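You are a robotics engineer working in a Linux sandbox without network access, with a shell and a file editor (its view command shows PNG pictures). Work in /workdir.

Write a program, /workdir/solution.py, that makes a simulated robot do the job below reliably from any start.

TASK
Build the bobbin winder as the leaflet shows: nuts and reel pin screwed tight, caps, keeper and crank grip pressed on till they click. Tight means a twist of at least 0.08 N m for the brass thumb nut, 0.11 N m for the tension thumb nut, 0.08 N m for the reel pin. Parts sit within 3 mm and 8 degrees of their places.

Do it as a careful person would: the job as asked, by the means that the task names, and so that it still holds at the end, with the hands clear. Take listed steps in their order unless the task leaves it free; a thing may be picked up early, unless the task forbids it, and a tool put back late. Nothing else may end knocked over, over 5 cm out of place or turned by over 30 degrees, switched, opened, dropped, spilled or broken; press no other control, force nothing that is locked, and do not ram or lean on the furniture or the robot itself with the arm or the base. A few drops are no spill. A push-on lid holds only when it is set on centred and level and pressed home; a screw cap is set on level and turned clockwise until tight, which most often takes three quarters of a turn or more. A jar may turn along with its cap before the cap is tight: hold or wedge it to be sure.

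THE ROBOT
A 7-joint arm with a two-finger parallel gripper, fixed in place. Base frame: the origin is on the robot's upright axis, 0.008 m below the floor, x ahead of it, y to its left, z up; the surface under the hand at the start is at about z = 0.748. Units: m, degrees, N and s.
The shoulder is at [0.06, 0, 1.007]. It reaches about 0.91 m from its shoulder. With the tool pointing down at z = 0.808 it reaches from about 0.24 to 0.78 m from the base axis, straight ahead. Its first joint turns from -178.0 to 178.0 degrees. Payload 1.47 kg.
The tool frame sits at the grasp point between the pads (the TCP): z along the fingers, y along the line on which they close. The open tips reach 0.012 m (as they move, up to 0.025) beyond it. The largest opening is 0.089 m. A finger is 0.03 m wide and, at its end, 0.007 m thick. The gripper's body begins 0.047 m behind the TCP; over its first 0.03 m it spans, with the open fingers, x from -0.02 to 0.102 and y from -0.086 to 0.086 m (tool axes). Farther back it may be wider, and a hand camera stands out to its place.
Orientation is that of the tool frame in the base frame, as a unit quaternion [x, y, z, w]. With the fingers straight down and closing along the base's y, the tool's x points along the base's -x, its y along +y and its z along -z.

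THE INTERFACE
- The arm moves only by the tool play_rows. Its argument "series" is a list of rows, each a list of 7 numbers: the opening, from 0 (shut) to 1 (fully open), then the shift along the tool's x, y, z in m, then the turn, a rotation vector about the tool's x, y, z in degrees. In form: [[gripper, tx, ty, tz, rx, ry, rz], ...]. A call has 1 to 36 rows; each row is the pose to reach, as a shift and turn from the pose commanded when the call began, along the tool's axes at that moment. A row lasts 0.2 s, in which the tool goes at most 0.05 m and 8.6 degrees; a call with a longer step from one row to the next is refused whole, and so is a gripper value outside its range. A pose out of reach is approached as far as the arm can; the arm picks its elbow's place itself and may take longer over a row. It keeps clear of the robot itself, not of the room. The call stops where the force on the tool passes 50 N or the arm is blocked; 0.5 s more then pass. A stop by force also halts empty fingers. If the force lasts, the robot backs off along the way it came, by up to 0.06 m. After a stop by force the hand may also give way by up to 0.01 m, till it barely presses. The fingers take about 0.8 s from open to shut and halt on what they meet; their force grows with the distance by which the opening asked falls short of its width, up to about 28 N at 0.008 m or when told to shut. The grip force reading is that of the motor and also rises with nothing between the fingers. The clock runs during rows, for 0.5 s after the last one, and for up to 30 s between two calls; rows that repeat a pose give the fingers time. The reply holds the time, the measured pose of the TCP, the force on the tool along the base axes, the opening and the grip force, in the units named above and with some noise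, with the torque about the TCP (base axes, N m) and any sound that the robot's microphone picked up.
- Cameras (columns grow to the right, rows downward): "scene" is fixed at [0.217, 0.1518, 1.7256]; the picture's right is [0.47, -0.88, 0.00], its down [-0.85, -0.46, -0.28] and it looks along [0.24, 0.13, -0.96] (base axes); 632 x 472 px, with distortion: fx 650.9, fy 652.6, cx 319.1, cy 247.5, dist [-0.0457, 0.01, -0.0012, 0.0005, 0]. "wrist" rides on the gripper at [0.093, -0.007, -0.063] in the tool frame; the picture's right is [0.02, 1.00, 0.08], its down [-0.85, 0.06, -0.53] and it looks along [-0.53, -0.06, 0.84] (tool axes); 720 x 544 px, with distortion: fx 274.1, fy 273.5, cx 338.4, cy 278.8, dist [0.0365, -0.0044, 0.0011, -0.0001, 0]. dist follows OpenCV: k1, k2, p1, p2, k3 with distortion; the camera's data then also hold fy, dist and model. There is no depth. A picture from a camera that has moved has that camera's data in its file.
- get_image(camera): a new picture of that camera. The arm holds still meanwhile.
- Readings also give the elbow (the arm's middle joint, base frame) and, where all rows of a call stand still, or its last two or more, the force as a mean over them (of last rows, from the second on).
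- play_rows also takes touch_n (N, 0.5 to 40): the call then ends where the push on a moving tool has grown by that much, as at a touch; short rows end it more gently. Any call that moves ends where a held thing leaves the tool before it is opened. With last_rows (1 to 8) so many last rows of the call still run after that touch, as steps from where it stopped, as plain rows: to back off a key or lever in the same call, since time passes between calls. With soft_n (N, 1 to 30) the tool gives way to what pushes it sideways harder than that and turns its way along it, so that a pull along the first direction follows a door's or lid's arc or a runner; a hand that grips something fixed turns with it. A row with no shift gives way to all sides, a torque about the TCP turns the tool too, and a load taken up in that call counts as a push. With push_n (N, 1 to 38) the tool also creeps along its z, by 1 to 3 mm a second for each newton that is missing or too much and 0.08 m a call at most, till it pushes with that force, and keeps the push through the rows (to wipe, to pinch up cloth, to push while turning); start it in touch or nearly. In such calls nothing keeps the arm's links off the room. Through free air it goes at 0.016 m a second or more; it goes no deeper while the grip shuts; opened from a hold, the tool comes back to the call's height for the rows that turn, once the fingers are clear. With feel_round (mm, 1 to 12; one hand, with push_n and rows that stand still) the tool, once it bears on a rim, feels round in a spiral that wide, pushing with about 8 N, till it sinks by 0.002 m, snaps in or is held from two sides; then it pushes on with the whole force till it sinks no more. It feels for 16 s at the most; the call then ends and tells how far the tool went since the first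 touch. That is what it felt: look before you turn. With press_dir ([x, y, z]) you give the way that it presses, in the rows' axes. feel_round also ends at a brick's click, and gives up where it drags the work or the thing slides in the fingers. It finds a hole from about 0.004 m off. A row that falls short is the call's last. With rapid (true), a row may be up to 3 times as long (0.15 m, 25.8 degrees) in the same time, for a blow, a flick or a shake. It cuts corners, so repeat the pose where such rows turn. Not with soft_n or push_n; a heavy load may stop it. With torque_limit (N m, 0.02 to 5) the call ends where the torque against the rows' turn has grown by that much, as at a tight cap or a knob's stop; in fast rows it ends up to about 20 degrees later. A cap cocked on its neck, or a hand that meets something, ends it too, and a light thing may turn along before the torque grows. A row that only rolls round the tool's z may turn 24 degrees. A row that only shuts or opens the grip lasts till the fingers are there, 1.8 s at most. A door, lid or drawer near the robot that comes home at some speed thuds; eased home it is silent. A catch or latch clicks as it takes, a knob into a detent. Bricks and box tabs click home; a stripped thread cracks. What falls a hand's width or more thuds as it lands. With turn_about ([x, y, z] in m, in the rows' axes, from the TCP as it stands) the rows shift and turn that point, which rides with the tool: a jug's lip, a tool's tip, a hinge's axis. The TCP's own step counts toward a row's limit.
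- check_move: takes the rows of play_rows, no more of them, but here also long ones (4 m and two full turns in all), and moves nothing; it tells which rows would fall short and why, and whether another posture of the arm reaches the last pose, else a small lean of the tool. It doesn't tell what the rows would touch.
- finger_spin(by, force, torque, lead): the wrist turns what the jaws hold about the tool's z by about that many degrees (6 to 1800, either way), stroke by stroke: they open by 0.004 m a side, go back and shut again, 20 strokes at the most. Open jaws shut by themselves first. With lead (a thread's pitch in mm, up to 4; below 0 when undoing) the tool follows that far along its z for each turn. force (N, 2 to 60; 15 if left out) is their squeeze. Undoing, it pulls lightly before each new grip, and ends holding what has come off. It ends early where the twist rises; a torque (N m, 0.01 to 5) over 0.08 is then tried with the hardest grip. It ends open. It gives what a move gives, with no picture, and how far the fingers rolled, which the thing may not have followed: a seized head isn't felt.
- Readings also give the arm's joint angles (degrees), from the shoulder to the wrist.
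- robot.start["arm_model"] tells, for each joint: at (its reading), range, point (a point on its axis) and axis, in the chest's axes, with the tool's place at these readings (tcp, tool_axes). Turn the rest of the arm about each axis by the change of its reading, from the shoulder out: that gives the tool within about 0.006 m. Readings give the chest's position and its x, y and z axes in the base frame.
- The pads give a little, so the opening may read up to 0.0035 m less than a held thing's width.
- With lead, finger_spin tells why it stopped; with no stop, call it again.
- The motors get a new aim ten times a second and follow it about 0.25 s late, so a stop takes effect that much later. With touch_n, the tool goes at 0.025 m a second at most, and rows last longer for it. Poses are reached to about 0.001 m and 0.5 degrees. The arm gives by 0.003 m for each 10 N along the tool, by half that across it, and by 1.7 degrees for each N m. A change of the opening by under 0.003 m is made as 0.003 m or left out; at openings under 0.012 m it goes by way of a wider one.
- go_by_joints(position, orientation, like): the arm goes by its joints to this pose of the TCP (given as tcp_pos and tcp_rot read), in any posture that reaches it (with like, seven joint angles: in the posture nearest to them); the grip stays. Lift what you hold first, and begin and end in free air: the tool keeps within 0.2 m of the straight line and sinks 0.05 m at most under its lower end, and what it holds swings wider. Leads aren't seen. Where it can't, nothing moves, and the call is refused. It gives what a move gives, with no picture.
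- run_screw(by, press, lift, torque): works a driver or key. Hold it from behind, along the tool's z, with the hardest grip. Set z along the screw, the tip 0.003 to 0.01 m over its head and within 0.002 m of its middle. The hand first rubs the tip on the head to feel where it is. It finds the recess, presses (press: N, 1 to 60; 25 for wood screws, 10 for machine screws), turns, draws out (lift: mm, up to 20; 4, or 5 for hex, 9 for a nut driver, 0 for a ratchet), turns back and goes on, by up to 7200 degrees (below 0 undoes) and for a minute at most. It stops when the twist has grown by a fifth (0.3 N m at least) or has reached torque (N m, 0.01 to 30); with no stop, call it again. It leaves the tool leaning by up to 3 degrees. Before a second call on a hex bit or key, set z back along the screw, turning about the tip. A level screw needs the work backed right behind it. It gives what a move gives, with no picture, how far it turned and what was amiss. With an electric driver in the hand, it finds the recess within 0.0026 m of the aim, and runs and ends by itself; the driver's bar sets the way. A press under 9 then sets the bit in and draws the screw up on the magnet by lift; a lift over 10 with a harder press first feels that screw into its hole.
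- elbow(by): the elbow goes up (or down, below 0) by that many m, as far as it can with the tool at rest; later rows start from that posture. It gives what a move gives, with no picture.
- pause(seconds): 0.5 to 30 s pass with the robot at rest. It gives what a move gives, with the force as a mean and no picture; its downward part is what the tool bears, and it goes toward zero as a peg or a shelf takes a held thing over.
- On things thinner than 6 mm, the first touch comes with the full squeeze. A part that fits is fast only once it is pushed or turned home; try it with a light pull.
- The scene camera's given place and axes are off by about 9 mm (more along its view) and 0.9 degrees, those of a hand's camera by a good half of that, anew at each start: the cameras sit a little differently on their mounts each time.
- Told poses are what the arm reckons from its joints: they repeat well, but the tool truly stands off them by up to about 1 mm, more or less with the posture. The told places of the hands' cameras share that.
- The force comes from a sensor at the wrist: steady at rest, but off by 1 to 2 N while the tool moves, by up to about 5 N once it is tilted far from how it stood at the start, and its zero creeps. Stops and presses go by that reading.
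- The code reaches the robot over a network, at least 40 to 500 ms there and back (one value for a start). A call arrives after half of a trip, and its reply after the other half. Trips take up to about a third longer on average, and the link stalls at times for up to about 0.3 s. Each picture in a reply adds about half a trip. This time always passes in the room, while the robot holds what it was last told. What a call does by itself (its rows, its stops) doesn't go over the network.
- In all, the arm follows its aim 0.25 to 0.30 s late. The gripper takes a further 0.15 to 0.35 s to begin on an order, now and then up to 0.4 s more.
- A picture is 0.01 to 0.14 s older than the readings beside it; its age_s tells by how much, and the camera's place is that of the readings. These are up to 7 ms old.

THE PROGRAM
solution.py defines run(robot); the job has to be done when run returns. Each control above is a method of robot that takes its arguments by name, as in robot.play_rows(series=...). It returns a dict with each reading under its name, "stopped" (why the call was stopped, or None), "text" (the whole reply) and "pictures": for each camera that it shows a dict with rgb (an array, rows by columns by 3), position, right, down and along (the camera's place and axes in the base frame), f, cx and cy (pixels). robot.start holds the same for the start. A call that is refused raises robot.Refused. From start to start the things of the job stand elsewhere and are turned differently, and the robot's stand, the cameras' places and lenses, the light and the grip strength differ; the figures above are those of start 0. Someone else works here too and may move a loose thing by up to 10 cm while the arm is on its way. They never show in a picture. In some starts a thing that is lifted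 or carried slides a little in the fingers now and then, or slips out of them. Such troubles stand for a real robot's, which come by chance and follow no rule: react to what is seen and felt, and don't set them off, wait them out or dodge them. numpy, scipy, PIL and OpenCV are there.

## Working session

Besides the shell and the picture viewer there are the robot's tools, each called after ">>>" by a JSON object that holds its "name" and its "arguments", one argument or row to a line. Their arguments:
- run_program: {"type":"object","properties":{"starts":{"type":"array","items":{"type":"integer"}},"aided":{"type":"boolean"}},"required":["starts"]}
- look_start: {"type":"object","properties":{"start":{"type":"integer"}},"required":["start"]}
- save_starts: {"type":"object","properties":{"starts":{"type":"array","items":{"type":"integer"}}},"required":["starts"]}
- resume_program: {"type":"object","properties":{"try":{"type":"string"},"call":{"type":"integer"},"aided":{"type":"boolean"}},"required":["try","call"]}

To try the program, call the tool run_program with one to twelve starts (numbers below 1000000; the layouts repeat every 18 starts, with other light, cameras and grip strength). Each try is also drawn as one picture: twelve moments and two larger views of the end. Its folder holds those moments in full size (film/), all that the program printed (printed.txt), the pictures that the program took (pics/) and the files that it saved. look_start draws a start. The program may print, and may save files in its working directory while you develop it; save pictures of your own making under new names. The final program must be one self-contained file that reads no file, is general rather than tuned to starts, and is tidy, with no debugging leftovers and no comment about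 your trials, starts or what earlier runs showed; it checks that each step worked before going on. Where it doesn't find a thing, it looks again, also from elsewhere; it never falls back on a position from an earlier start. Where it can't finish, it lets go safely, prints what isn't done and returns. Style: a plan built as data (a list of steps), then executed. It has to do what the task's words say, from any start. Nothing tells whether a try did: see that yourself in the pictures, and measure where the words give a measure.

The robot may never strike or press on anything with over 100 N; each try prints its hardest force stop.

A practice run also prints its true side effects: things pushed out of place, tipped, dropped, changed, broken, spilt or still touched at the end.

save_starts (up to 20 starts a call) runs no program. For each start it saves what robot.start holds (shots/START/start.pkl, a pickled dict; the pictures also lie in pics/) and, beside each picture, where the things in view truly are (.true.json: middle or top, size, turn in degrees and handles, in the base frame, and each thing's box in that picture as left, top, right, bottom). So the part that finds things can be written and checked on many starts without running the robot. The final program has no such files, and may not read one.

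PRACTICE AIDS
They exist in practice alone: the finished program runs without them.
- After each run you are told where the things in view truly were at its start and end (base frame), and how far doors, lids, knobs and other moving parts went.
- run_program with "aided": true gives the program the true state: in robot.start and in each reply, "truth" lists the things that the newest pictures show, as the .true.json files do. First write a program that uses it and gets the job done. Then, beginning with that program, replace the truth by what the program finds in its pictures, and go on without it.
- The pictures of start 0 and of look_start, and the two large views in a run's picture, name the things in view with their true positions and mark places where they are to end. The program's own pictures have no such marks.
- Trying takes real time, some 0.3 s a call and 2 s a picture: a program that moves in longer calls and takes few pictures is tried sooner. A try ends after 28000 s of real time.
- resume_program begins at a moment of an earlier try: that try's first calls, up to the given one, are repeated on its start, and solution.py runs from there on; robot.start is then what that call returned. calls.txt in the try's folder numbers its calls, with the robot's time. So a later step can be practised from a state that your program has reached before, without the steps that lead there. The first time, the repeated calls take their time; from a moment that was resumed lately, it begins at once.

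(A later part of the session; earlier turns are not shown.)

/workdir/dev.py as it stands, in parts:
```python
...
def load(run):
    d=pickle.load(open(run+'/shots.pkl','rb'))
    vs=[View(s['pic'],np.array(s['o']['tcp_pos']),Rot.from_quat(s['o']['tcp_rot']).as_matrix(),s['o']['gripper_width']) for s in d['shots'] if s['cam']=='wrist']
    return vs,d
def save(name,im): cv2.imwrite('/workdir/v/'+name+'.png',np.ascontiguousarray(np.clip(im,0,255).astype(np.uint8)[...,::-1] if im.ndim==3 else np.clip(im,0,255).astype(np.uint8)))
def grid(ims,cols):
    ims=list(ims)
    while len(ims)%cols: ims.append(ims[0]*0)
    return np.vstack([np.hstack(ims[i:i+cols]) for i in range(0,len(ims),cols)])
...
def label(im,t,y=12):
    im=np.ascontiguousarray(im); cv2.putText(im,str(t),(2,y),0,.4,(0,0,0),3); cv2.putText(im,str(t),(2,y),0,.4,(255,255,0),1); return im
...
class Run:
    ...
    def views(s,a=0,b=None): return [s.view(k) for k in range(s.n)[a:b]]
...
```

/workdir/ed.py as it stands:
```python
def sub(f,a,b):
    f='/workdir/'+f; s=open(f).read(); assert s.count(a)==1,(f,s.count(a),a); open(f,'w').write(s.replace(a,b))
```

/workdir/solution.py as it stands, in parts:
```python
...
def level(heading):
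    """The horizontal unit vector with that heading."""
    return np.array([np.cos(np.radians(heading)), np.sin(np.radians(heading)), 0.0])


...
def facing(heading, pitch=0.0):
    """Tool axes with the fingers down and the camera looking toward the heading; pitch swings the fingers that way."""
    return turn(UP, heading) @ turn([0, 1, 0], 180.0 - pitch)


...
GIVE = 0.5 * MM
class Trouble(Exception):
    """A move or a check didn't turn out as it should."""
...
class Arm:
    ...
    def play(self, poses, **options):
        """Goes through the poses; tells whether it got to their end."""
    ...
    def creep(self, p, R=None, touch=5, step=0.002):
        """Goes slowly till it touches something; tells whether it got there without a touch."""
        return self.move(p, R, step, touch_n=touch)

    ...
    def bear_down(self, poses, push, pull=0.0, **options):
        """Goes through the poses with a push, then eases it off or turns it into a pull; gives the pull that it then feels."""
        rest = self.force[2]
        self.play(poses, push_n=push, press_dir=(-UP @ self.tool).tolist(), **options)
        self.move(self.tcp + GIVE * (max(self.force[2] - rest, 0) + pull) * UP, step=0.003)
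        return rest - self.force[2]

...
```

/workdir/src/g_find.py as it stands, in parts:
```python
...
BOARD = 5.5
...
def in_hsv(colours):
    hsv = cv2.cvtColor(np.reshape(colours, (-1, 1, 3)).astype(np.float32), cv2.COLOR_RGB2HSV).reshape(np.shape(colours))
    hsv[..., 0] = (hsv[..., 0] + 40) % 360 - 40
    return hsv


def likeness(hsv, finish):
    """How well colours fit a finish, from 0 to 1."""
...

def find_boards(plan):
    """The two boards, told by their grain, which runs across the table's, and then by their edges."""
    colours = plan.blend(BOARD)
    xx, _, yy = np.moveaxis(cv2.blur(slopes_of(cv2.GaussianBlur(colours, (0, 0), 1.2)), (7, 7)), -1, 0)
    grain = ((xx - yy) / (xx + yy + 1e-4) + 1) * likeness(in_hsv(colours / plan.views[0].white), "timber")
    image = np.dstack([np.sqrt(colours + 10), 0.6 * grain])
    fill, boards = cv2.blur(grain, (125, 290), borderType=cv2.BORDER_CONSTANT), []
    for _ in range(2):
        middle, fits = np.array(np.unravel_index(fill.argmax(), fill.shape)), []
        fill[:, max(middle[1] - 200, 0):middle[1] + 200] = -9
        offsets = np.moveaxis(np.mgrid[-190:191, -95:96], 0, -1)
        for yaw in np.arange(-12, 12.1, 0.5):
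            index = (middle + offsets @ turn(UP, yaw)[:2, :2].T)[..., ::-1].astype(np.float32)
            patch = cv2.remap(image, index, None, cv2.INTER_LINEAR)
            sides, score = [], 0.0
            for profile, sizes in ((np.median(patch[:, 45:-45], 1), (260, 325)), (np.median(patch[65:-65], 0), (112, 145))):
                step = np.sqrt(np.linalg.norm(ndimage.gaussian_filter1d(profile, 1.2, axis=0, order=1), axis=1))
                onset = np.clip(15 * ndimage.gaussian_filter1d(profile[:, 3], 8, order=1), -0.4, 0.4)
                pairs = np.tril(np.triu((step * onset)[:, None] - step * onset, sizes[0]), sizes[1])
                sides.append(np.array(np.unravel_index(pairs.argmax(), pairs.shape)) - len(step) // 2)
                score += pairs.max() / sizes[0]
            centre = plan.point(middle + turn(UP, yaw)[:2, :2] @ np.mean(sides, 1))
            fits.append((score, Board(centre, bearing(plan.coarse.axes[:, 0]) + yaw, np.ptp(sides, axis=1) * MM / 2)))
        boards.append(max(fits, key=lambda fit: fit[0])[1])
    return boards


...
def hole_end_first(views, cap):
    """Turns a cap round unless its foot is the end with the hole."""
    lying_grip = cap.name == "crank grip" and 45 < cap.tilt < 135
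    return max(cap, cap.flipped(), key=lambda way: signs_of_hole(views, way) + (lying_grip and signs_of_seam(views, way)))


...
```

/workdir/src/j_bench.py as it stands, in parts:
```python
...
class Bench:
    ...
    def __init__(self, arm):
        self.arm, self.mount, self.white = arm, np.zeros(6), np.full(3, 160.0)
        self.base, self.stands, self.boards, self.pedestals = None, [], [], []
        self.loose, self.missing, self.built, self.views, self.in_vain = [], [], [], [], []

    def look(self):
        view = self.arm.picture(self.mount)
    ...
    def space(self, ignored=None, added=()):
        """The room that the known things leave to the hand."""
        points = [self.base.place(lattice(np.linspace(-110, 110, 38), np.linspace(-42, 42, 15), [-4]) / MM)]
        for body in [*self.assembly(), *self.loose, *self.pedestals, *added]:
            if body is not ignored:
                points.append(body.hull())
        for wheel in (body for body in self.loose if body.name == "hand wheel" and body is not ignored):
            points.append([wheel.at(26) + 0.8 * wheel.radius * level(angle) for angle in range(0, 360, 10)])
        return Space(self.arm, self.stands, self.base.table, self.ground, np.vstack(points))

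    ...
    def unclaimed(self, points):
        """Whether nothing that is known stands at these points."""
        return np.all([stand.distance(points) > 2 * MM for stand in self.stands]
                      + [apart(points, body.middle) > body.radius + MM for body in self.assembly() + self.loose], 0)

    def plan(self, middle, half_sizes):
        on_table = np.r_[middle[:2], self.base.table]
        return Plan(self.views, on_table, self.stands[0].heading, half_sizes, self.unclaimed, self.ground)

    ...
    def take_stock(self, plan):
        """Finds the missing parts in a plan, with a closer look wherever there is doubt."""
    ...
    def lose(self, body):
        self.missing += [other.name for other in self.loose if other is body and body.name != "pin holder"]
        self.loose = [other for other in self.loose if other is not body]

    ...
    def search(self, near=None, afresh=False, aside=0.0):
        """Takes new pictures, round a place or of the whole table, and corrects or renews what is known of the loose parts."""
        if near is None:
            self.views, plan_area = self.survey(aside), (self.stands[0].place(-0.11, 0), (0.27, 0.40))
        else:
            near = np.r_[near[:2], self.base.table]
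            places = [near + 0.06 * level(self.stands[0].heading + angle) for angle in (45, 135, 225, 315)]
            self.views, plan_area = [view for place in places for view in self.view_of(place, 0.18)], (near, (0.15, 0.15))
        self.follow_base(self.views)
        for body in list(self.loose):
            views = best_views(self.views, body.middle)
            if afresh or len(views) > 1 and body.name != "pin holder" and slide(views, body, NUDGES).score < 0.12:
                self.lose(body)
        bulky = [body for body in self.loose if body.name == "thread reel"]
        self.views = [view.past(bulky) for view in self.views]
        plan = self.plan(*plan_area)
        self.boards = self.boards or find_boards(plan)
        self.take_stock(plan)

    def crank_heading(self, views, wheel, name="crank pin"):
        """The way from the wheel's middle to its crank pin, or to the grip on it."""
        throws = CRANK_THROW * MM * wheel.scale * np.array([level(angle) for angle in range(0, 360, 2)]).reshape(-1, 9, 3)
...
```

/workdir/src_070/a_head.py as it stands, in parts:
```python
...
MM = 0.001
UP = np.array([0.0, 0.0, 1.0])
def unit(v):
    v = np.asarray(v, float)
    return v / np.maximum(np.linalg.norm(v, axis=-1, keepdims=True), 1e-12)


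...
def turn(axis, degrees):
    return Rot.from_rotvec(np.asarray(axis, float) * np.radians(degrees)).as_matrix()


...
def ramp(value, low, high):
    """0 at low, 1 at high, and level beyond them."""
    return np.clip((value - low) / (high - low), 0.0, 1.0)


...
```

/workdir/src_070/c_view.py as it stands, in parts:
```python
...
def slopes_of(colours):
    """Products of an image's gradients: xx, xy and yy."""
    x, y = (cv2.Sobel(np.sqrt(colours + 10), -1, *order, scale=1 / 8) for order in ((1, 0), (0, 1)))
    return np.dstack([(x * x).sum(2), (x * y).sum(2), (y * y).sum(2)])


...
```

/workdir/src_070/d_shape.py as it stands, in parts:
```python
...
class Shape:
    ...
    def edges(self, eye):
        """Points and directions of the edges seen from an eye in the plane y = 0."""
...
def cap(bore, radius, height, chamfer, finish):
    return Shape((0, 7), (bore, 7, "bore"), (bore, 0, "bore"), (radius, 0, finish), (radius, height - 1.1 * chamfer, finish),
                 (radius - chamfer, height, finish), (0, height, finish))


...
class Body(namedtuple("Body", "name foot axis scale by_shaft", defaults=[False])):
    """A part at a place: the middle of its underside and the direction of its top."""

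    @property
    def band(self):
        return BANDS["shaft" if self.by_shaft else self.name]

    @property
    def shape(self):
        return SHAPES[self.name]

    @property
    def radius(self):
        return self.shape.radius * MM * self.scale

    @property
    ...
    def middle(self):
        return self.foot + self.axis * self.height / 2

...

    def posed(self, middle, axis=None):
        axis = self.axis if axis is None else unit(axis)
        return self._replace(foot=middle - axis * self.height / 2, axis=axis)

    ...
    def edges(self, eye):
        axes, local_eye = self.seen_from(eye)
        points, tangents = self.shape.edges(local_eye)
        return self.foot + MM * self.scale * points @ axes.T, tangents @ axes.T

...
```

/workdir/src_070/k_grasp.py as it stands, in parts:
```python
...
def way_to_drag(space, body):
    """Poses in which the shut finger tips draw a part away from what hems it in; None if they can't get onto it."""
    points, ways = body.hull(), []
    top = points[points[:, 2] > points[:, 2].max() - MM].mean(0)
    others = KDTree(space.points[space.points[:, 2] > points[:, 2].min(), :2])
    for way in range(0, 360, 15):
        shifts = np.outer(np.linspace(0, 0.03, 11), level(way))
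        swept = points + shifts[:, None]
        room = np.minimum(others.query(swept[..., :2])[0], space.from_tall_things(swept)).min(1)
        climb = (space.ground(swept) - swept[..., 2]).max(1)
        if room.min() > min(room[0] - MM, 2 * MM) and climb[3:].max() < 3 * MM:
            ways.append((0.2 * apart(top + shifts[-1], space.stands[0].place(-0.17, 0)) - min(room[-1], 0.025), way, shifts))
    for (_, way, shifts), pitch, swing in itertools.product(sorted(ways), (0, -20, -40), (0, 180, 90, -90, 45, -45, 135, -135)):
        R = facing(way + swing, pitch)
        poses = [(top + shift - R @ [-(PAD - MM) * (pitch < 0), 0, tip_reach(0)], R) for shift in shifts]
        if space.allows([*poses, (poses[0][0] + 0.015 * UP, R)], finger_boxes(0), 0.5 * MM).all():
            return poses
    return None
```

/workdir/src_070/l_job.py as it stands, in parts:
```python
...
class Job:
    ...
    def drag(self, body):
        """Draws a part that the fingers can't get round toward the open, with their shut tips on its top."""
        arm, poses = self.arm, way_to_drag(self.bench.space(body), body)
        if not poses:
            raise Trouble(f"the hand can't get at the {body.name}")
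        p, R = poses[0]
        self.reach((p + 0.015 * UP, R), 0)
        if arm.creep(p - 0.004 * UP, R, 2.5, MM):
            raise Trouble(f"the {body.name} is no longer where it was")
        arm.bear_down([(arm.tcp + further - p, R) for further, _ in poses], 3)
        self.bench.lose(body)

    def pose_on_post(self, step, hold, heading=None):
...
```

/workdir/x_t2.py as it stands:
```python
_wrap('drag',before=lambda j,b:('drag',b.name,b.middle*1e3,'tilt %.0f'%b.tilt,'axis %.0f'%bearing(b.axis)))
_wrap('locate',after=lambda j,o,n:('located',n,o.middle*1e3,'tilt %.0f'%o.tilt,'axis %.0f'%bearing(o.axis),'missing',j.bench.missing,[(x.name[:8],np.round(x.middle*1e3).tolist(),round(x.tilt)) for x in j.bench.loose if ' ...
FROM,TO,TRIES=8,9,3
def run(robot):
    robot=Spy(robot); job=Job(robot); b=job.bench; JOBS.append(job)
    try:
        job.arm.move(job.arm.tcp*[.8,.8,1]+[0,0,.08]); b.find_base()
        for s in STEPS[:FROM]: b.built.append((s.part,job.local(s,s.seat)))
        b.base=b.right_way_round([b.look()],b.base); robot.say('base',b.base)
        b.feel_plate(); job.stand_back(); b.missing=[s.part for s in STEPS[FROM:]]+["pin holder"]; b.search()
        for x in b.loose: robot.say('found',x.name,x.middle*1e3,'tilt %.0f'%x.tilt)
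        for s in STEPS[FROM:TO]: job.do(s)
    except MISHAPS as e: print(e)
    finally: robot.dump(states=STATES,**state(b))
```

```bash
cd /workdir && cat > t90.py <<'EOF'
from dev import *
from multiprocessing import Pool
class P:
    def __init__(s,f):
        s.d=d=pickle.load(open(f,'rb')); s.views=[type('V',(),dict(white=d['white']))]; s.coarse=type('C',(),dict(axes=np.eye(3)))
    def blend(s,h): return s.d['col'].astype(float)
    def point(s,i): return np.r_[np.array(i)*MM,0]
def one(f):
    p=P(f); bs=sorted(find_boards(p),key=lambda b:b.middle[1]); im=np.ascontiguousarray(np.clip(255*(p.blend(0)/255)**.8,0,255).astype(np.uint8))
    for B in bs:
        Q=B.middle+(np.array([[1,1,0],[1,-1,0],[-1,-1,0],[-1,1,0]])*np.r_[B.half_sizes,0])@turn(UP,B.heading).T
        cv2.polylines(im,[np.int32(np.round(Q[:,1::-1]*1e3))],True,(0,255,0),1)
    n=f[8:-4]; return n,np.array([[*(B.middle[:2]*1e3),*(2e3*B.half_sizes),B.heading] for B in bs]),label(im[:420],n)
if __name__=='__main__':
    fs=sorted(glob.glob('/tmp/bd_*'),key=lambda f:int(f.split('start')[1][:-4])%18)
    with Pool(2) as p: R=p.map(one,fs)
    ims=[]
    for L in range(18):
        G=[r for r in R if int(r[0].split('start')[1])%18==L]; med=np.median([r[1] for r in G],0)
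        print(L,len(G),np.round(med[:,2:4]).tolist(),np.round(med[:,2]/med[:,3],2))
        for n,a,im in G:
            if np.abs(a-med).max()>3.1: print('    ',n,np.round(a-med).astype(int).tolist()); ims.append(im)
    if ims: save('a',grid(ims[:6],2))
EOF
time OMP_NUM_THREADS=1 python3 t90.py; grep -n timber src/g_find.py | head -2
```

```text
0 4 [[305.0, 138.0], [286.0, 132.0]] [2.21 2.16]
1 3 [[302.0, 136.0], [287.0, 127.0]] [2.22 2.26]
     069_start3115 [[2, -3, 0, 0, 0], [0, -4, -1, 0, 0]]
2 2 [[290.0, 130.0], [278.0, 126.0]] [2.22 2.22]
3 3 [[302.0, 136.0], [278.0, 137.0]] [2.22 2.03]
     069_start3117 [[-4, 3, 1, 0, 0], [0, 3, 0, 1, 0]]
4 3 [[284.0, 128.0], [283.0, 135.0]] [2.22 2.1 ]
5 3 [[278.0, 125.0], [287.0, 137.0]] [2.22 2.09]
6 5 [[302.0, 136.0], [303.0, 133.0]] [2.22 2.28]
7 4 [[307.0, 139.0], [280.0, 136.0]] [2.21 2.06]
     066_start3103 [[3, -4, -1, 0, 0], [0, -3, 0, 2, 0]]
8 3 [[302.0, 137.0], [293.0, 137.0]] [2.2  2.14]
     066_start3104 [[0, -4, 0, 0, 0], [0, -4, 0, 0, 0]]
9 4 [[277.0, 126.0], [302.0, 138.0]] [2.21 2.2 ]
10 5 [[279.0, 125.0], [302.0, 137.0]] [2.23 2.2 ]
11 3 [[302.0, 137.0], [291.0, 136.0]] [2.2  2.14]
12 6 [[278.0, 126.0], [302.0, 141.0]] [2.22 2.14]
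     067_start4026 [[0, 0, 0, 0, 0], [0, -7, 0, -16, 0]]
     061_start3090 [[0, 0, -1, 0, 0], [0, -6, -1, -16, 0]]
13 4 [[304.0, 129.0], [280.0, 124.0]] [2.35 2.26]
     070_start3127 [[0, -10, 0, -8, 0], [1, 1, 0, 0, 0]]
     060_start3073 [[0, 12, 0, 8, 0], [1, 0, -1, 0, 0]]
     067_start4009 [[2, -19, 0, -17, 0], [-1, -2, 0, 1, 0]]
     066_start3109 [[-1, 10, 0, 8, 0], [-3, 0, 0, 0, 0]]
14 3 [[308.0, 139.0], [303.0, 136.0]] [2.22 2.23]
     069_start3110 [[2, 0, 0, 0, 0], [4, 0, 3, 0, 0]]
15 3 [[290.0, 131.0], [301.0, 129.0]] [2.21 2.33]
16 4 [[280.0, 126.0], [282.0, 136.0]] [2.22 2.07]
     060_start3076 [[3, -3, 0, -1, 1], [0, -3, -1, 0, 0]]
17 3 [[300.0, 135.0], [311.0, 137.0]] [2.22 2.27]
     069_start3113 [[0, 0, 0, 0, 0], [0, -11, 0, -24, 0]]
     060_start3077 [[0, 2, 0, 0, 0], [0, 4, -1, 0, 0]]
19:    "timber": ((8, 18, 45, 55), (0.15, 0.28, 8, 9), ANY),
241:    grain = ((xx - yy) / (xx + yy + 1e-4) + 1) * likeness(in_hsv(colours / plan.views[0].white), "timber")
real	0m25.949s
user	0m44.588s
sys	0m1.233s
```

```bash
cd /workdir && cat > t91.py <<'EOF'
from t90 import *
save('a',grid([one('/tmp/bd_%s.pkl'%n)[2] for n in sys.argv[1:]],2))
EOF
python3 t91.py 067_start4026 070_start3126 069_start3113 060_start3077 067_start4009 066_start3109
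```

```text
(no output)
```

View /workdir/v/a.png

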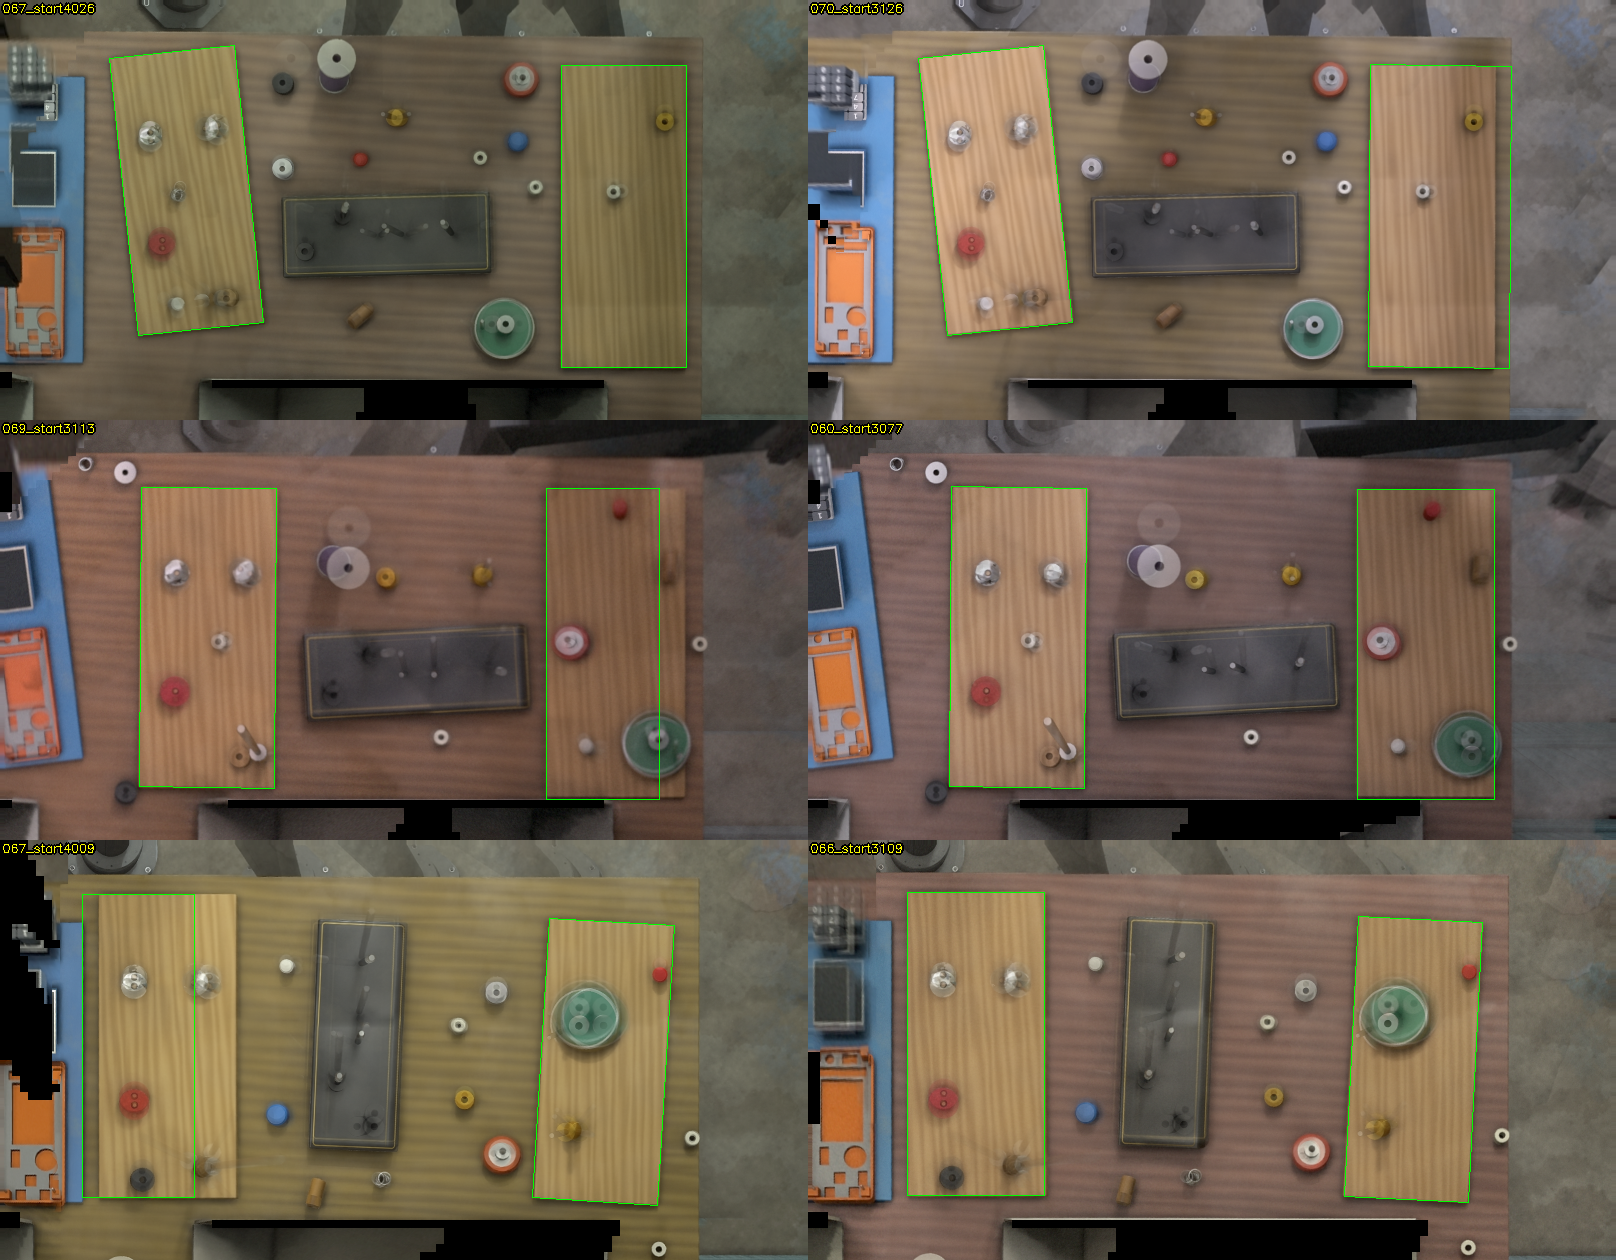

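```bash
cd /workdir && python3 - <<'EOF'
from ed import sub
sub('src/g_find.py','''def find_boards(plan):
    """The two boards, told by their grain, which runs across the table's, and then by their edges."""
    colours = plan.blend(BOARD)
    xx, _, yy = np.moveaxis(cv2.blur(slopes_of(cv2.GaussianBlur(colours, (0, 0), 1.2)), (7, 7)), -1, 0)
    grain = ((xx - yy) / (xx + yy + 1e-4) + 1) * likeness(in_hsv(colours / plan.views[0].white), "timber")
    image = np.dstack([np.sqrt(colours + 10), 0.6 * grain])
''','''def signs_of_board(profile):
    """Along a line of colour, grain and woodiness: above 0 where a board begins and below 0 where one ends.

    A board is lighter than the table, and there is wood on both sides of its edge."""
    slope = ndimage.gaussian_filter1d(profile[:, :4], 1.2, axis=0, order=1)
    onset = np.clip(15 * ndimage.gaussian_filter1d(profile[:, 3], 8, order=1), -0.4, 0.4)
    weight = np.where(slope[:, 1] * onset > 0, 1.0, 0.3) * (0.2 + ndimage.minimum_filter1d(profile[:, 4], 11))
    return weight * onset * np.sqrt(np.linalg.norm(slope, axis=1))


def find_boards(plan):
    """The two boards, told by their grain, which runs across the table's, and then by their edges."""
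    colours = plan.blend(BOARD)
    xx, _, yy = np.moveaxis(cv2.blur(slopes_of(cv2.GaussianBlur(colours, (0, 0), 1.2)), (7, 7)), -1, 0)
    timber = likeness(in_hsv(colours / plan.views[0].white), "timber")
    grain = ((xx - yy) / (xx + yy + 1e-4) + 1) * timber
    image = np.dstack([np.sqrt(colours + 10), 0.6 * grain, timber])
''')
sub('src/g_find.py','''                step = np.sqrt(np.linalg.norm(ndimage.gaussian_filter1d(profile, 1.2, axis=0, order=1), axis=1))
                onset = np.clip(15 * ndimage.gaussian_filter1d(profile[:, 3], 8, order=1), -0.4, 0.4)
                pairs = np.tril(np.triu((step * onset)[:, None] - step * onset, sizes[0]), sizes[1])
                sides.append(np.array(np.unravel_index(pairs.argmax(), pairs.shape)) - len(step) // 2)
''','''                signs = signs_of_board(profile)
                pairs = np.tril(np.triu(signs[:, None] - signs, sizes[0]), sizes[1])
                sides.append(np.array(np.unravel_index(pairs.argmax(), pairs.shape)) - len(signs) // 2)
''')
EOF
OMP_NUM_THREADS=1 python3 t90.py
```

```text
0 4 [[305.0, 138.0], [286.0, 132.0]] [2.21 2.16]
1 3 [[302.0, 136.0], [287.0, 127.0]] [2.22 2.26]
     069_start3115 [[2, -3, 0, 0, 0], [0, -4, -1, 0, 0]]
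2 2 [[289.0, 130.0], [278.0, 126.0]] [2.22 2.22]
3 3 [[302.0, 136.0], [278.0, 137.0]] [2.22 2.03]
     069_start3117 [[-5, 2, 1, 0, 0], [-1, 4, 0, 1, 0]]
     067_start3999 [[2, 0, -5, -2, 2], [2, 0, -6, -3, -2]]
4 3 [[284.0, 128.0], [283.0, 135.0]] [2.22 2.1 ]
5 3 [[270.0, 117.0], [281.0, 134.0]] [2.31 2.1 ]
     069_start3119 [[0, 0, -3, -5, 0], [0, 1, 0, -7, 4]]
     066_start3101 [[0, -3, 7, 8, -5], [-2, 0, 7, 3, 0]]
6 5 [[302.0, 136.0], [303.0, 133.0]] [2.22 2.28]
     061_start3084 [[0, 1, 0, 0, 0], [3, -1, -4, -7, 4]]
7 4 [[307.0, 139.0], [280.0, 136.0]] [2.21 2.06]
     066_start3103 [[3, -4, -1, 0, 0], [0, -3, 0, 2, 0]]
8 3 [[302.0, 137.0], [293.0, 137.0]] [2.2  2.14]
     066_start3104 [[-1, -5, -2, 0, 0], [0, -4, 0, 0, 0]]
9 4 [[277.0, 126.0], [302.0, 138.0]] [2.21 2.2 ]
10 5 [[279.0, 125.0], [296.0, 137.0]] [2.23 2.16]
     067_start4006 [[-2, -1, 0, 1, 1], [-4, 0, 0, -1, 0]]
     061_start3088 [[1, 4, -7, -9, 4], [0, 3, -3, -5, 6]]
     070_start3124 [[1, 0, 0, 1, 0], [1, 0, 6, 0, 0]]
     060_start3070 [[-4, 1, -10, -7, -4], [0, 0, -1, 1, 8]]
11 3 [[302.0, 137.0], [291.0, 136.0]] [2.2  2.14]
     070_start3125 [[0, 0, -6, -2, 4], [0, -2, -9, -9, 5]]
12 6 [[278.0, 126.0], [302.0, 126.0]] [2.22 2.4 ]
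13 4 [[304.0, 137.0], [280.0, 124.0]] [2.22 2.25]
     066_start3109 [[-1, 0, -8, -11, -12], [-3, 0, -12, -4, 16]]
14 3 [[308.0, 139.0], [301.0, 137.0]] [2.22 2.2 ]
     060_start3074 [[0, 4, -5, -5, -5], [-2, 2, -1, 1, 3]]
15 3 [[290.0, 131.0], [301.0, 129.0]] [2.21 2.33]
16 4 [[280.0, 126.0], [282.0, 137.0]] [2.23 2.05]
     067_start4012 [[0, 2, 0, 0, 1], [0, 2, 0, 0, -4]]
     060_start3076 [[3, -2, 0, 0, 0], [1, -2, 0, -3, 0]]
17 3 [[300.0, 135.0], [306.0, 136.0]] [2.22 2.25]
     069_start3113 [[0, 0, 0, 0, -2], [0, -9, 3, 8, 7]]
     060_start3077 [[0, 2, -1, 0, 3], [1, 2, 0, -2, -4]]
```

```bash
cd /workdir && python3 - <<'EOF'
from ed import sub
sub('src/g_find.py','''    """Along a line of colour, grain and woodiness: above 0 where a board begins and below 0 where one ends.

    A board is lighter than the table, and there is wood on both sides of its edge."""
    slope = ndimage.gaussian_filter1d(profile[:, :4], 1.2, axis=0, order=1)
    onset = np.clip(15 * ndimage.gaussian_filter1d(profile[:, 3], 8, order=1), -0.4, 0.4)
    weight = np.where(slope[:, 1] * onset > 0, 1.0, 0.3) * (0.2 + ndimage.minimum_filter1d(profile[:, 4], 11))
    return weight * onset * np.sqrt(np.linalg.norm(slope, axis=1))
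''','''    """Along a line of colours and grain: above 0 where a board begins and below 0 where one ends.

    A board is much like the table, only lighter; that tells its edges from those of the mat and of the table itself."""
    slope = ndimage.gaussian_filter1d(profile, 1.2, axis=0, order=1)
    onset = np.clip(15 * ndimage.gaussian_filter1d(profile[:, 3], 8, order=1), -0.4, 0.4)
    lighter = ramp(np.sign(onset) * unit(slope[:, :3]).sum(1), 0.0, 1.2)
    return (0.25 + 0.75 * lighter) * onset * np.sqrt(np.linalg.norm(slope, axis=1))
''')
sub('src/g_find.py','''    timber = likeness(in_hsv(colours / plan.views[0].white), "timber")
    grain = ((xx - yy) / (xx + yy + 1e-4) + 1) * timber
    image = np.dstack([np.sqrt(colours + 10), 0.6 * grain, timber])
''','''    grain = ((xx - yy) / (xx + yy + 1e-4) + 1) * likeness(in_hsv(colours / plan.views[0].white), "timber")
    image = np.dstack([np.sqrt(colours + 10), 0.6 * grain])
''')
EOF
OMP_NUM_THREADS=1 python3 t90.py
```

```text
0 4 [[305.0, 138.0], [286.0, 132.0]] [2.21 2.16]
1 3 [[302.0, 136.0], [287.0, 127.0]] [2.22 2.26]
     069_start3115 [[2, -3, 0, 0, 0], [0, -4, -1, 0, 0]]
2 2 [[290.0, 130.0], [278.0, 126.0]] [2.22 2.22]
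3 3 [[302.0, 136.0], [278.0, 137.0]] [2.22 2.03]
     069_start3117 [[-4, 3, 1, 0, 0], [0, 3, 0, 1, 0]]
4 3 [[284.0, 128.0], [283.0, 135.0]] [2.22 2.1 ]
5 3 [[278.0, 125.0], [287.0, 137.0]] [2.22 2.09]
6 5 [[302.0, 136.0], [303.0, 133.0]] [2.22 2.28]
7 4 [[307.0, 139.0], [280.0, 136.0]] [2.21 2.06]
     066_start3103 [[3, -4, -1, 0, 0], [0, -3, 0, 2, 0]]
8 3 [[302.0, 137.0], [293.0, 137.0]] [2.2  2.14]
     066_start3104 [[0, -4, 0, 0, 0], [0, -4, 0, 0, 0]]
9 4 [[277.0, 126.0], [302.0, 138.0]] [2.21 2.2 ]
10 5 [[279.0, 125.0], [302.0, 137.0]] [2.23 2.2 ]
11 3 [[302.0, 137.0], [291.0, 136.0]] [2.2  2.14]
12 6 [[278.0, 126.0], [302.0, 126.0]] [2.22 2.4 ]
13 4 [[303.0, 124.0], [280.0, 124.0]] [2.43 2.26]
     070_start3127 [[0, -11, 0, -12, 0], [1, 1, 0, 0, 0]]
     060_start3073 [[0, 12, 1, 12, 0], [1, 0, -1, 0, 0]]
     067_start4009 [[1, -15, 0, -12, 0], [-1, -2, 0, 1, 0]]
     066_start3109 [[-1, 11, 0, 12, 0], [-3, 0, 0, 0, 0]]
14 3 [[308.0, 139.0], [303.0, 136.0]] [2.22 2.23]
     069_start3110 [[2, 0, 0, 0, 0], [4, 0, 3, 0, 0]]
15 3 [[290.0, 131.0], [301.0, 129.0]] [2.21 2.33]
16 4 [[280.0, 126.0], [282.0, 136.0]] [2.22 2.07]
     060_start3076 [[3, -3, 0, -1, 1], [0, -3, -1, 0, 0]]
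17 3 [[300.0, 135.0], [311.0, 137.0]] [2.22 2.27]
```

```bash
cd /workdir && cat > t92.py <<'EOF'
from t90 import *
ims=[]
for n in ('070_start3127','067_start4009','066_start3109','069_start3113'):
    plan=P('/tmp/bd_%s.pkl'%n); colours=plan.blend(0)
    xx, _, yy = np.moveaxis(cv2.blur(slopes_of(cv2.GaussianBlur(colours, (0, 0), 1.2)), (7, 7)), -1, 0)
    grain = ((xx - yy) / (xx + yy + 1e-4) + 1) * likeness(in_hsv(colours / plan.views[0].white), "timber")
    fill=cv2.blur(grain, (125, 290), borderType=cv2.BORDER_CONSTANT); print(np.unravel_index(fill[:,:400].argmax(),fill[:,:400].shape))
    image = np.dstack([np.sqrt(colours + 10), 0.6 * grain]); pr=np.median(image[80:330,:300],0); s=signs_of_board(pr)
    print([(k,round(float(s[k]),2)) for k in range(1,299) if abs(s[k])>.04 and abs(s[k])>=abs(s[k-1:k+2]).max()])
    ims.append(np.dstack([grain[:420]*127]*3))
save('a',grid(ims,2))
EOF
python3 t92.py
```

```text
(np.int64(204), np.int64(151))
[(76, 0.12), (86, 0.13), (89, 0.34), (98, 0.05), (102, 0.23), (240, -0.39), (244, -0.06), (250, -0.04)]
(np.int64(205), np.int64(146))
[(73, 0.07), (82, 0.14), (85, 0.36), (94, 0.04), (98, 0.24), (236, -0.47), (240, -0.06), (246, -0.05)]
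(np.int64(203), np.int64(161))
[(83, 0.05), (87, 0.26), (96, 0.05), (99, 0.46), (106, 0.07), (230, -0.05), (236, -0.47)]
(np.int64(217), np.int64(197))
[(71, 0.05), (136, 0.05), (140, 0.42), (275, -0.42), (280, -0.05), (285, -0.04), (293, -0.05)]
```

View /workdir/v/a.png

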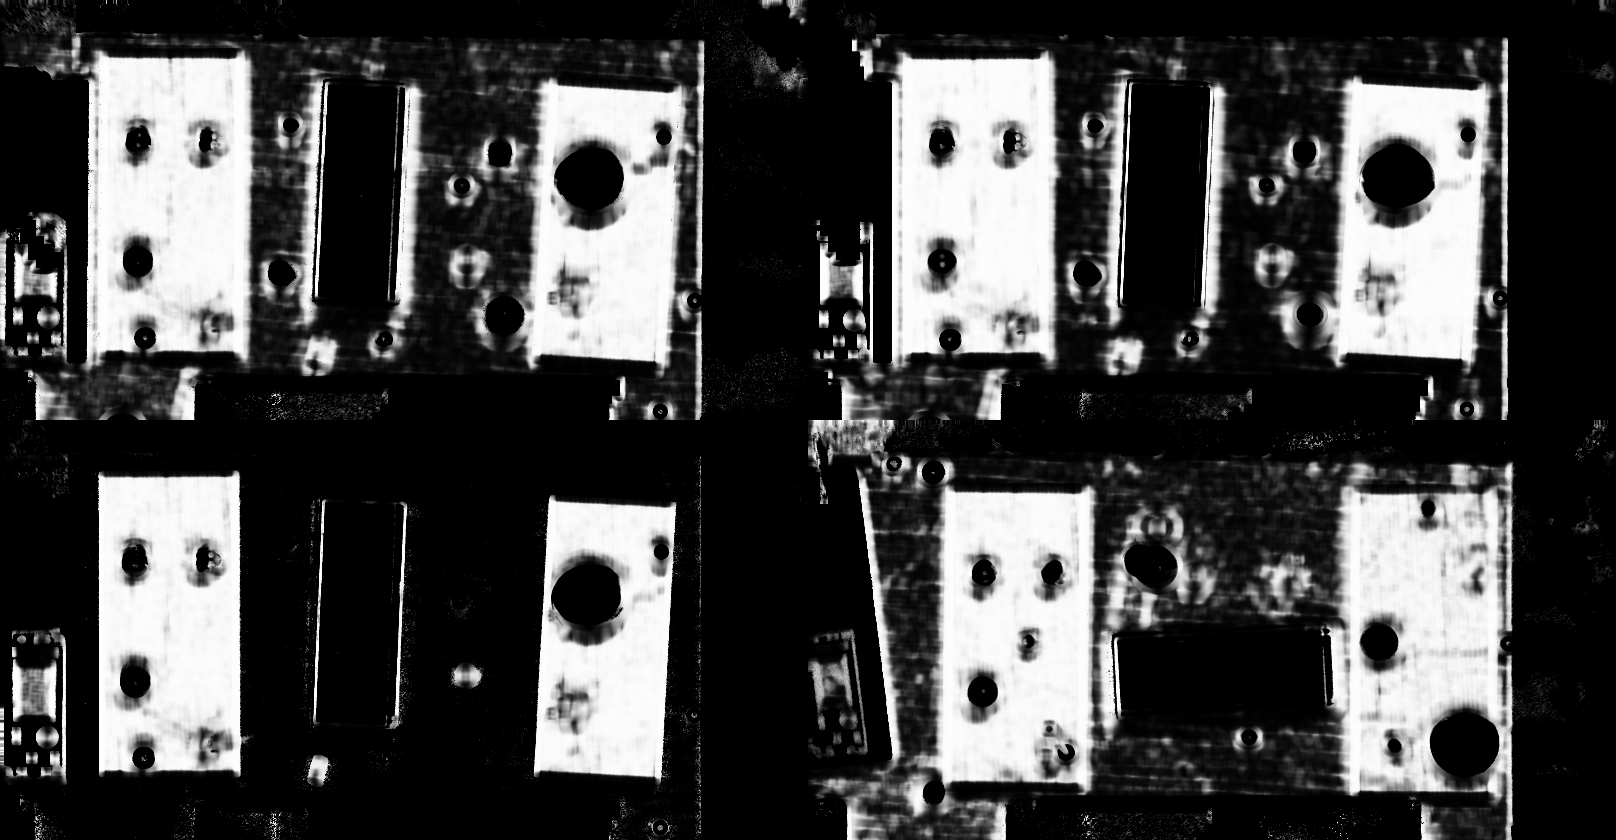

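```bash
cd /workdir && python3 - <<'EOF'
from ed import sub
sub('src/g_find.py','-95:96]','-115:116]')
sub('src/g_find.py','patch[:, 45:-45]','patch[:, 70:-70]')
sub('src/g_find.py','''    slope = ndimage.gaussian_filter1d(profile, 1.2, axis=0, order=1)
''','''    slope = ndimage.gaussian_filter1d(profile[:, :3], 1.2, axis=0, order=1)
''')
sub('src/g_find.py','unit(slope[:, :3]).sum(1)','unit(slope).sum(1)')
EOF
OMP_NUM_THREADS=1 python3 t90.py; python3 t92.py
```

```text
0 4 [[305.0, 138.0], [286.0, 132.0]] [2.21 2.16]
1 3 [[302.0, 136.0], [287.0, 127.0]] [2.22 2.26]
     069_start3115 [[2, -3, 0, 0, 0], [0, -4, -1, 0, 0]]
2 2 [[290.0, 130.0], [278.0, 126.0]] [2.22 2.22]
3 3 [[302.0, 136.0], [278.0, 137.0]] [2.22 2.03]
     069_start3117 [[-4, 3, 1, 0, 0], [0, 3, 0, 1, 0]]
4 3 [[284.0, 128.0], [283.0, 135.0]] [2.22 2.1 ]
5 3 [[278.0, 125.0], [288.0, 137.0]] [2.22 2.1 ]
6 5 [[302.0, 136.0], [303.0, 133.0]] [2.22 2.28]
7 4 [[307.0, 140.0], [280.0, 136.0]] [2.19 2.06]
     066_start3103 [[3, -3, -1, 0, 0], [0, -3, 0, 2, 0]]
8 3 [[302.0, 136.0], [293.0, 137.0]] [2.22 2.14]
     066_start3104 [[0, -4, 0, 0, 0], [0, -3, 0, 1, 0]]
9 4 [[277.0, 126.0], [302.0, 138.0]] [2.21 2.2 ]
10 5 [[279.0, 125.0], [302.0, 137.0]] [2.23 2.2 ]
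11 3 [[302.0, 137.0], [291.0, 136.0]] [2.2  2.14]
12 6 [[278.0, 126.0], [302.0, 126.0]] [2.22 2.4 ]
13 4 [[304.0, 138.0], [280.0, 124.0]] [2.21 2.26]
14 3 [[308.0, 139.0], [303.0, 136.0]] [2.22 2.23]
     060_start3074 [[0, 3, 0, 0, 0], [0, 4, -2, 0, 0]]
     069_start3110 [[2, 0, 0, 0, 0], [4, 0, 3, 0, 0]]
15 3 [[290.0, 131.0], [301.0, 129.0]] [2.21 2.33]
16 4 [[280.0, 126.0], [282.0, 136.0]] [2.22 2.07]
     060_start3076 [[3, -3, -1, -1, 1], [0, -3, -1, 0, 0]]
17 3 [[300.0, 135.0], [310.0, 137.0]] [2.22 2.26]
(np.int64(204), np.int64(151))
[(76, 0.12), (86, 0.13), (89, 0.33), (98, 0.05), (102, 0.23), (240, -0.39), (244, -0.06)]
(np.int64(205), np.int64(146))
[(73, 0.07), (82, 0.14), (85, 0.35), (94, 0.04), (98, 0.24), (236, -0.47), (240, -0.06)]
(np.int64(203), np.int64(161))
[(83, 0.05), (87, 0.26), (96, 0.05), (99, 0.45), (106, 0.07), (230, -0.05), (236, -0.47), (241, -0.07)]
(np.int64(217), np.int64(197))
[(71, 0.05), (136, 0.05), (140, 0.42), (275, -0.42), (280, -0.05), (292, -0.04)]
```

```bash
cd /workdir && python3 - <<'EOF'
from ed import sub
sub('src/g_find.py','''    slope = ndimage.gaussian_filter1d(profile[:, :3], 1.2, axis=0, order=1)
    onset = np.clip(15 * ndimage.gaussian_filter1d(profile[:, 3], 8, order=1), -0.4, 0.4)
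    lighter = ramp(np.sign(onset) * unit(slope).sum(1), 0.0, 1.2)
    return (0.25 + 0.75 * lighter) * onset * np.sqrt(np.linalg.norm(slope, axis=1))
''','''    sharp, soft, broad = (ndimage.gaussian_filter1d(profile, blur, axis=0, order=1) for blur in (1.2, 3, 8))
    onset = np.clip(15 * broad[:, 3], -0.4, 0.4)
    lighter = ramp(np.sign(onset) * unit(soft[:, :3]).sum(1), 0.0, 1.2)
    return (0.25 + 0.75 * lighter) * onset * np.sqrt(np.linalg.norm(sharp[:, :3], axis=1))
''')
EOF
OMP_NUM_THREADS=1 python3 t90.py | grep -A1 -B1 '^   \|^1[237]' | uniq; python3 t92.py; sed -n 288,335p src/l_job.py; grep -n -A14 "^def finger_boxes\|^def tip_reach" src/*.py | cut -d- -f3- 
```

```text
1 3 [[302.0, 136.0], [287.0, 127.0]] [2.22 2.26]
     069_start3115 [[2, -3, 0, 0, 0], [0, -4, -1, 0, 0]]
2 2 [[290.0, 130.0], [278.0, 126.0]] [2.22 2.22]
3 3 [[302.0, 136.0], [278.0, 137.0]] [2.22 2.03]
     069_start3117 [[-4, 3, 1, 0, 0], [0, 3, 0, 1, 0]]
4 3 [[284.0, 128.0], [283.0, 135.0]] [2.22 2.1 ]
--
7 4 [[307.0, 140.0], [280.0, 136.0]] [2.19 2.06]
     066_start3103 [[3, -3, -1, 0, 0], [0, -3, 0, 2, 0]]
8 3 [[302.0, 136.0], [293.0, 137.0]] [2.22 2.14]
     066_start3104 [[0, -4, 0, 0, 0], [0, -3, 0, 1, 0]]
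9 4 [[277.0, 126.0], [302.0, 138.0]] [2.21 2.2 ]
--
11 3 [[302.0, 137.0], [291.0, 136.0]] [2.2  2.14]
12 6 [[278.0, 126.0], [302.0, 126.0]] [2.22 2.4 ]
13 4 [[304.0, 138.0], [280.0, 124.0]] [2.21 2.26]
14 3 [[308.0, 139.0], [303.0, 136.0]] [2.22 2.23]
     060_start3074 [[0, 3, 0, 0, 0], [0, 4, -2, 0, 0]]
     069_start3110 [[2, 0, 0, 0, 0], [4, 0, 3, 0, 0]]
15 3 [[290.0, 131.0], [301.0, 129.0]] [2.21 2.33]
16 4 [[280.0, 126.0], [282.0, 136.0]] [2.22 2.07]
     060_start3076 [[3, -3, -1, -1, 1], [0, -3, -1, 0, 0]]
17 3 [[300.0, 135.0], [310.0, 137.0]] [2.22 2.26]
(np.int64(204), np.int64(151))
[(76, 0.12), (86, 0.13), (91, 0.21), (95, 0.07), (98, 0.19), (102, 0.23), (234, -0.05), (240, -0.39), (243, -0.22)]
(np.int64(205), np.int64(146))
[(73, 0.07), (82, 0.14), (87, 0.21), (94, 0.17), (98, 0.24), (231, -0.07), (236, -0.47), (239, -0.22)]
(np.int64(203), np.int64(161))
[(83, 0.05), (88, 0.22), (92, 0.08), (96, 0.2), (99, 0.45), (106, 0.07), (232, -0.13), (236, -0.47), (240, -0.21)]
(np.int64(217), np.int64(197))
[(136, 0.2), (140, 0.42), (271, -0.08), (275, -0.42), (279, -0.2), (292, -0.04)]

    def above_seat(self, step):
        """How far the held part is above its seat, in nominal mm."""
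        return (self.hold.moved(*self.arm.pose).foot - self.target(step).foot)[2] / (MM * self.hold.scale)

    def note_slide(self, view):
        """Sees whether the held part has slid down between the fingers, and how far."""
        part, shifts, view.shade = self.hold.moved(*self.arm.pose), lattice([0], [0], -np.arange(leeway(self.hold) + 10)), 0.25
        scores = agreement([view], part, shifts)
        if scores.max() > max(2.5 * scores[:3].max(), 0.4):
            self.hold = part.posed(part.middle + shifts[scores.argmax()]).within(*self.arm.pose)

    def bring(self, step, heading):
        """Brings the held part to just above its post."""
        arm, bench = self.arm, self.bench
        pose = self.pose_on_post(step, self.hold, heading)
        if not pose:
            raise Trouble(f"the hand can't bring the {step.part} to its post")
        R = pose[1]
        self.travel(bench.space(), (self.target(step, step.entry + 14 + leeway(self.hold)).foot - R @ self.hold.foot, R))
        view = bench.look()
        self.note_slide(view.past([]))
        if not bench.follow_base([view.past([self.hold.moved(*arm.pose)])]):
            self.base_moved = True
            raise Trouble("the base is no longer where it was")
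        arm.creep(self.target(step, step.entry + 6).foot - R @ self.hold.foot, R)

    def lower(self, step):
        """Lowers the held part down its post as far as it goes lightly, feeling round wherever it catches."""
        arm = self.arm
        R = facing(heading_and_pitch(arm.tool)[0], pitch_for(self.hold))
        length = step.entry - step.seat
        threaded = {"set": length - 3.5, "screw": length + 4, "press": 3.7 + self.setbacks / 3}[step.finish]
        goal = self.target(step, step.seat - (0.5 if step.finish == "set" else 3)).foot - R @ self.hold.foot
        for tries_left in (3, 2, 1, 0):
            arm.creep(goal, R)
            self.check_hold()
            if self.above_seat(step) < (2 if step.finish == "set" else threaded) or not tries_left:
                break
            arm.feel_round(2 if self.above_seat(step) < threaded else 4)
            if apart(self.hold.moved(*arm.pose).foot, self.target(step).foot) > (3.5 + self.setbacks / 3) * MM:
                raise Trouble(f"the {step.part} slid off its post")
            goal = np.r_[arm.tcp[:2], goal[2]]
        if self.above_seat(step) > threaded:
            raise Trouble(f"the {step.part} did not go onto its post")

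    def run_down(self, step):
        """Probes for the pin with the held reel. Once that runs free, it goes down in one stroke, not to rattle the pin."""
src/b_kin.py:56:def tip_reach(width):
    """How far the finger tips stand beyond the TCP at that opening."""
    return np.sqrt(0.055 ** 2 - (width / 2 - 0.009) ** 2) - 0.0299


src/b_kin.py:61:def finger_boxes(width, inner=None):
    """Boxes (low and high corner, tool frame) round the fingers as they go from that opening to the inner one."""
    out, tip = width / 2, tip_reach(width)
    face = out if inner is None else inner / 2
    end = max(tip, tip_reach(2 * face))
    one = np.array([[[-0.016, face, tip - 0.012], [0.016, out + 0.0075, end]],
                    [[-0.016, face, tip - 0.030], [0.016, out + 0.012, end - 0.012]],
                    [[-0.016, face, tip - 0.045], [0.016, out + 0.020, end - 0.030]],
                    [[-0.016, face + 0.002, tip - 0.075], [0.016, out + 0.038, end - 0.043]],
                    [[-0.016, min(face, 0.015), -0.100], [0.016, out + 0.042, end - 0.055]]])
    return np.concatenate([one, np.sort(one * [1, -1, 1], axis=1)])
```

```bash
cd /workdir && python3 - <<'EOF'
from ed import sub
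sub('src/g_find.py','''    lighter = ramp(np.sign(onset) * unit(soft[:, :3]).sum(1), 0.0, 1.2)
''','''    lighter = ramp(np.min(np.sign(onset) * unit([sharp[:, :3], soft[:, :3]]).sum(-1), 0), 0.0, 1.2)
''')
sub('src/j_bench.py','''        self.loose, self.missing, self.built, self.views, self.in_vain = [], [], [], [], []
''','''        self.loose, self.missing, self.built, self.views, self.in_vain = [], [], [], [], []
        self.vanished = []  # Parts that are no longer seen, but may still be in the way.
''')
sub('src/j_bench.py','*self.loose, *self.pedestals, *added]','*self.loose, *self.vanished, *self.pedestals, *added]')
sub('src/j_bench.py','''                self.lose(body)
        bulky''','''                self.lose(body)
                self.vanished.append(body)
        bulky''')
sub('src/j_bench.py','''        self.take_stock(plan)

''','''        self.take_stock(plan)
        self.vanished = [body for body in self.vanished if body.name in self.missing and self.unclaimed(body.middle)]

''')
sub('src/d_shape.py','''    def posed(self, middle''','''    @property
    def lies(self):
        return 45 < self.tilt < 135

    def posed(self, middle''')
sub('src/g_find.py','cap.name == "crank grip" and 45 < cap.tilt < 135','cap.name == "crank grip" and cap.lies')
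sub('src/k_grasp.py','''        R = facing(way + swing, pitch)
        poses = [(top + shift - R''','''        R = facing(way + swing, pitch)
        start = top - 0.6 * body.radius * body.lies * (level(way) - level(way) @ body.axis * body.axis * [1, 1, 0])
        poses = [(start + shift - R''')
sub('src/l_job.py','''        if arm.creep(p - 0.004 * UP, R, 2.5, MM):
            raise Trouble(f"the {body.name} is no longer where it was")
        arm.bear_down([(arm.tcp + further - p, R) for further, _ in poses], 3)
        self.bench.lose(body)
''','''        touched = not arm.creep(p - 0.004 * UP, R, 2.5, MM)
        if body.lies:  # It rolls. Under a steady push the tips would come down in front of it, and roll it back.
            arm.play([(arm.tcp + further - p - 3 * GIVE * touched * UP, R) for further, _ in poses], touch_n=10)
        elif touched:
            arm.bear_down([(arm.tcp + further - p, R) for further, _ in poses], 3)
        else:
            raise Trouble(f"the {body.name} is no longer where it was")
        self.bench.lose(body)
''')
EOF
OMP_NUM_THREADS=1 python3 t90.py | grep '^   \|^1[237]' ; python3 t92.py; awk 'length>128' src/*.py; cat src/*.py x_log.py x_run.py x_t2.py > solution.py && python3 -m py_compile solution.py
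```

```text
     069_start3115 [[2, -3, 0, 0, 0], [0, -4, -1, 0, 0]]
     069_start3117 [[-4, 3, 1, 0, 0], [0, 3, 0, 1, 0]]
     066_start3103 [[3, -3, -1, 0, 0], [0, -3, 0, 2, 0]]
     066_start3104 [[0, -4, 0, 0, 0], [0, -3, 0, 1, 0]]
12 6 [[278.0, 126.0], [302.0, 126.0]] [2.22 2.4 ]
13 4 [[304.0, 138.0], [280.0, 124.0]] [2.21 2.26]
     060_start3074 [[0, 3, 0, 0, 0], [0, 4, -2, 0, 0]]
     069_start3110 [[2, 0, 0, 0, 0], [4, 0, 3, 0, 0]]
     060_start3076 [[3, -3, -1, -1, 1], [0, -3, -1, 0, 0]]
17 3 [[300.0, 135.0], [310.0, 137.0]] [2.22 2.26]
(np.int64(204), np.int64(151))
[(76, 0.12), (86, 0.13), (91, 0.21), (98, 0.05), (102, 0.23), (240, -0.39), (244, -0.06)]
(np.int64(205), np.int64(146))
[(73, 0.07), (82, 0.14), (87, 0.21), (94, 0.04), (98, 0.24), (236, -0.47), (240, -0.06)]
(np.int64(203), np.int64(161))
[(83, 0.05), (88, 0.22), (96, 0.05), (99, 0.45), (106, 0.07), (230, -0.05), (236, -0.47), (241, -0.07)]
(np.int64(217), np.int64(197))
[(136, 0.05), (140, 0.42), (275, -0.42), (280, -0.05), (292, -0.04)]
```

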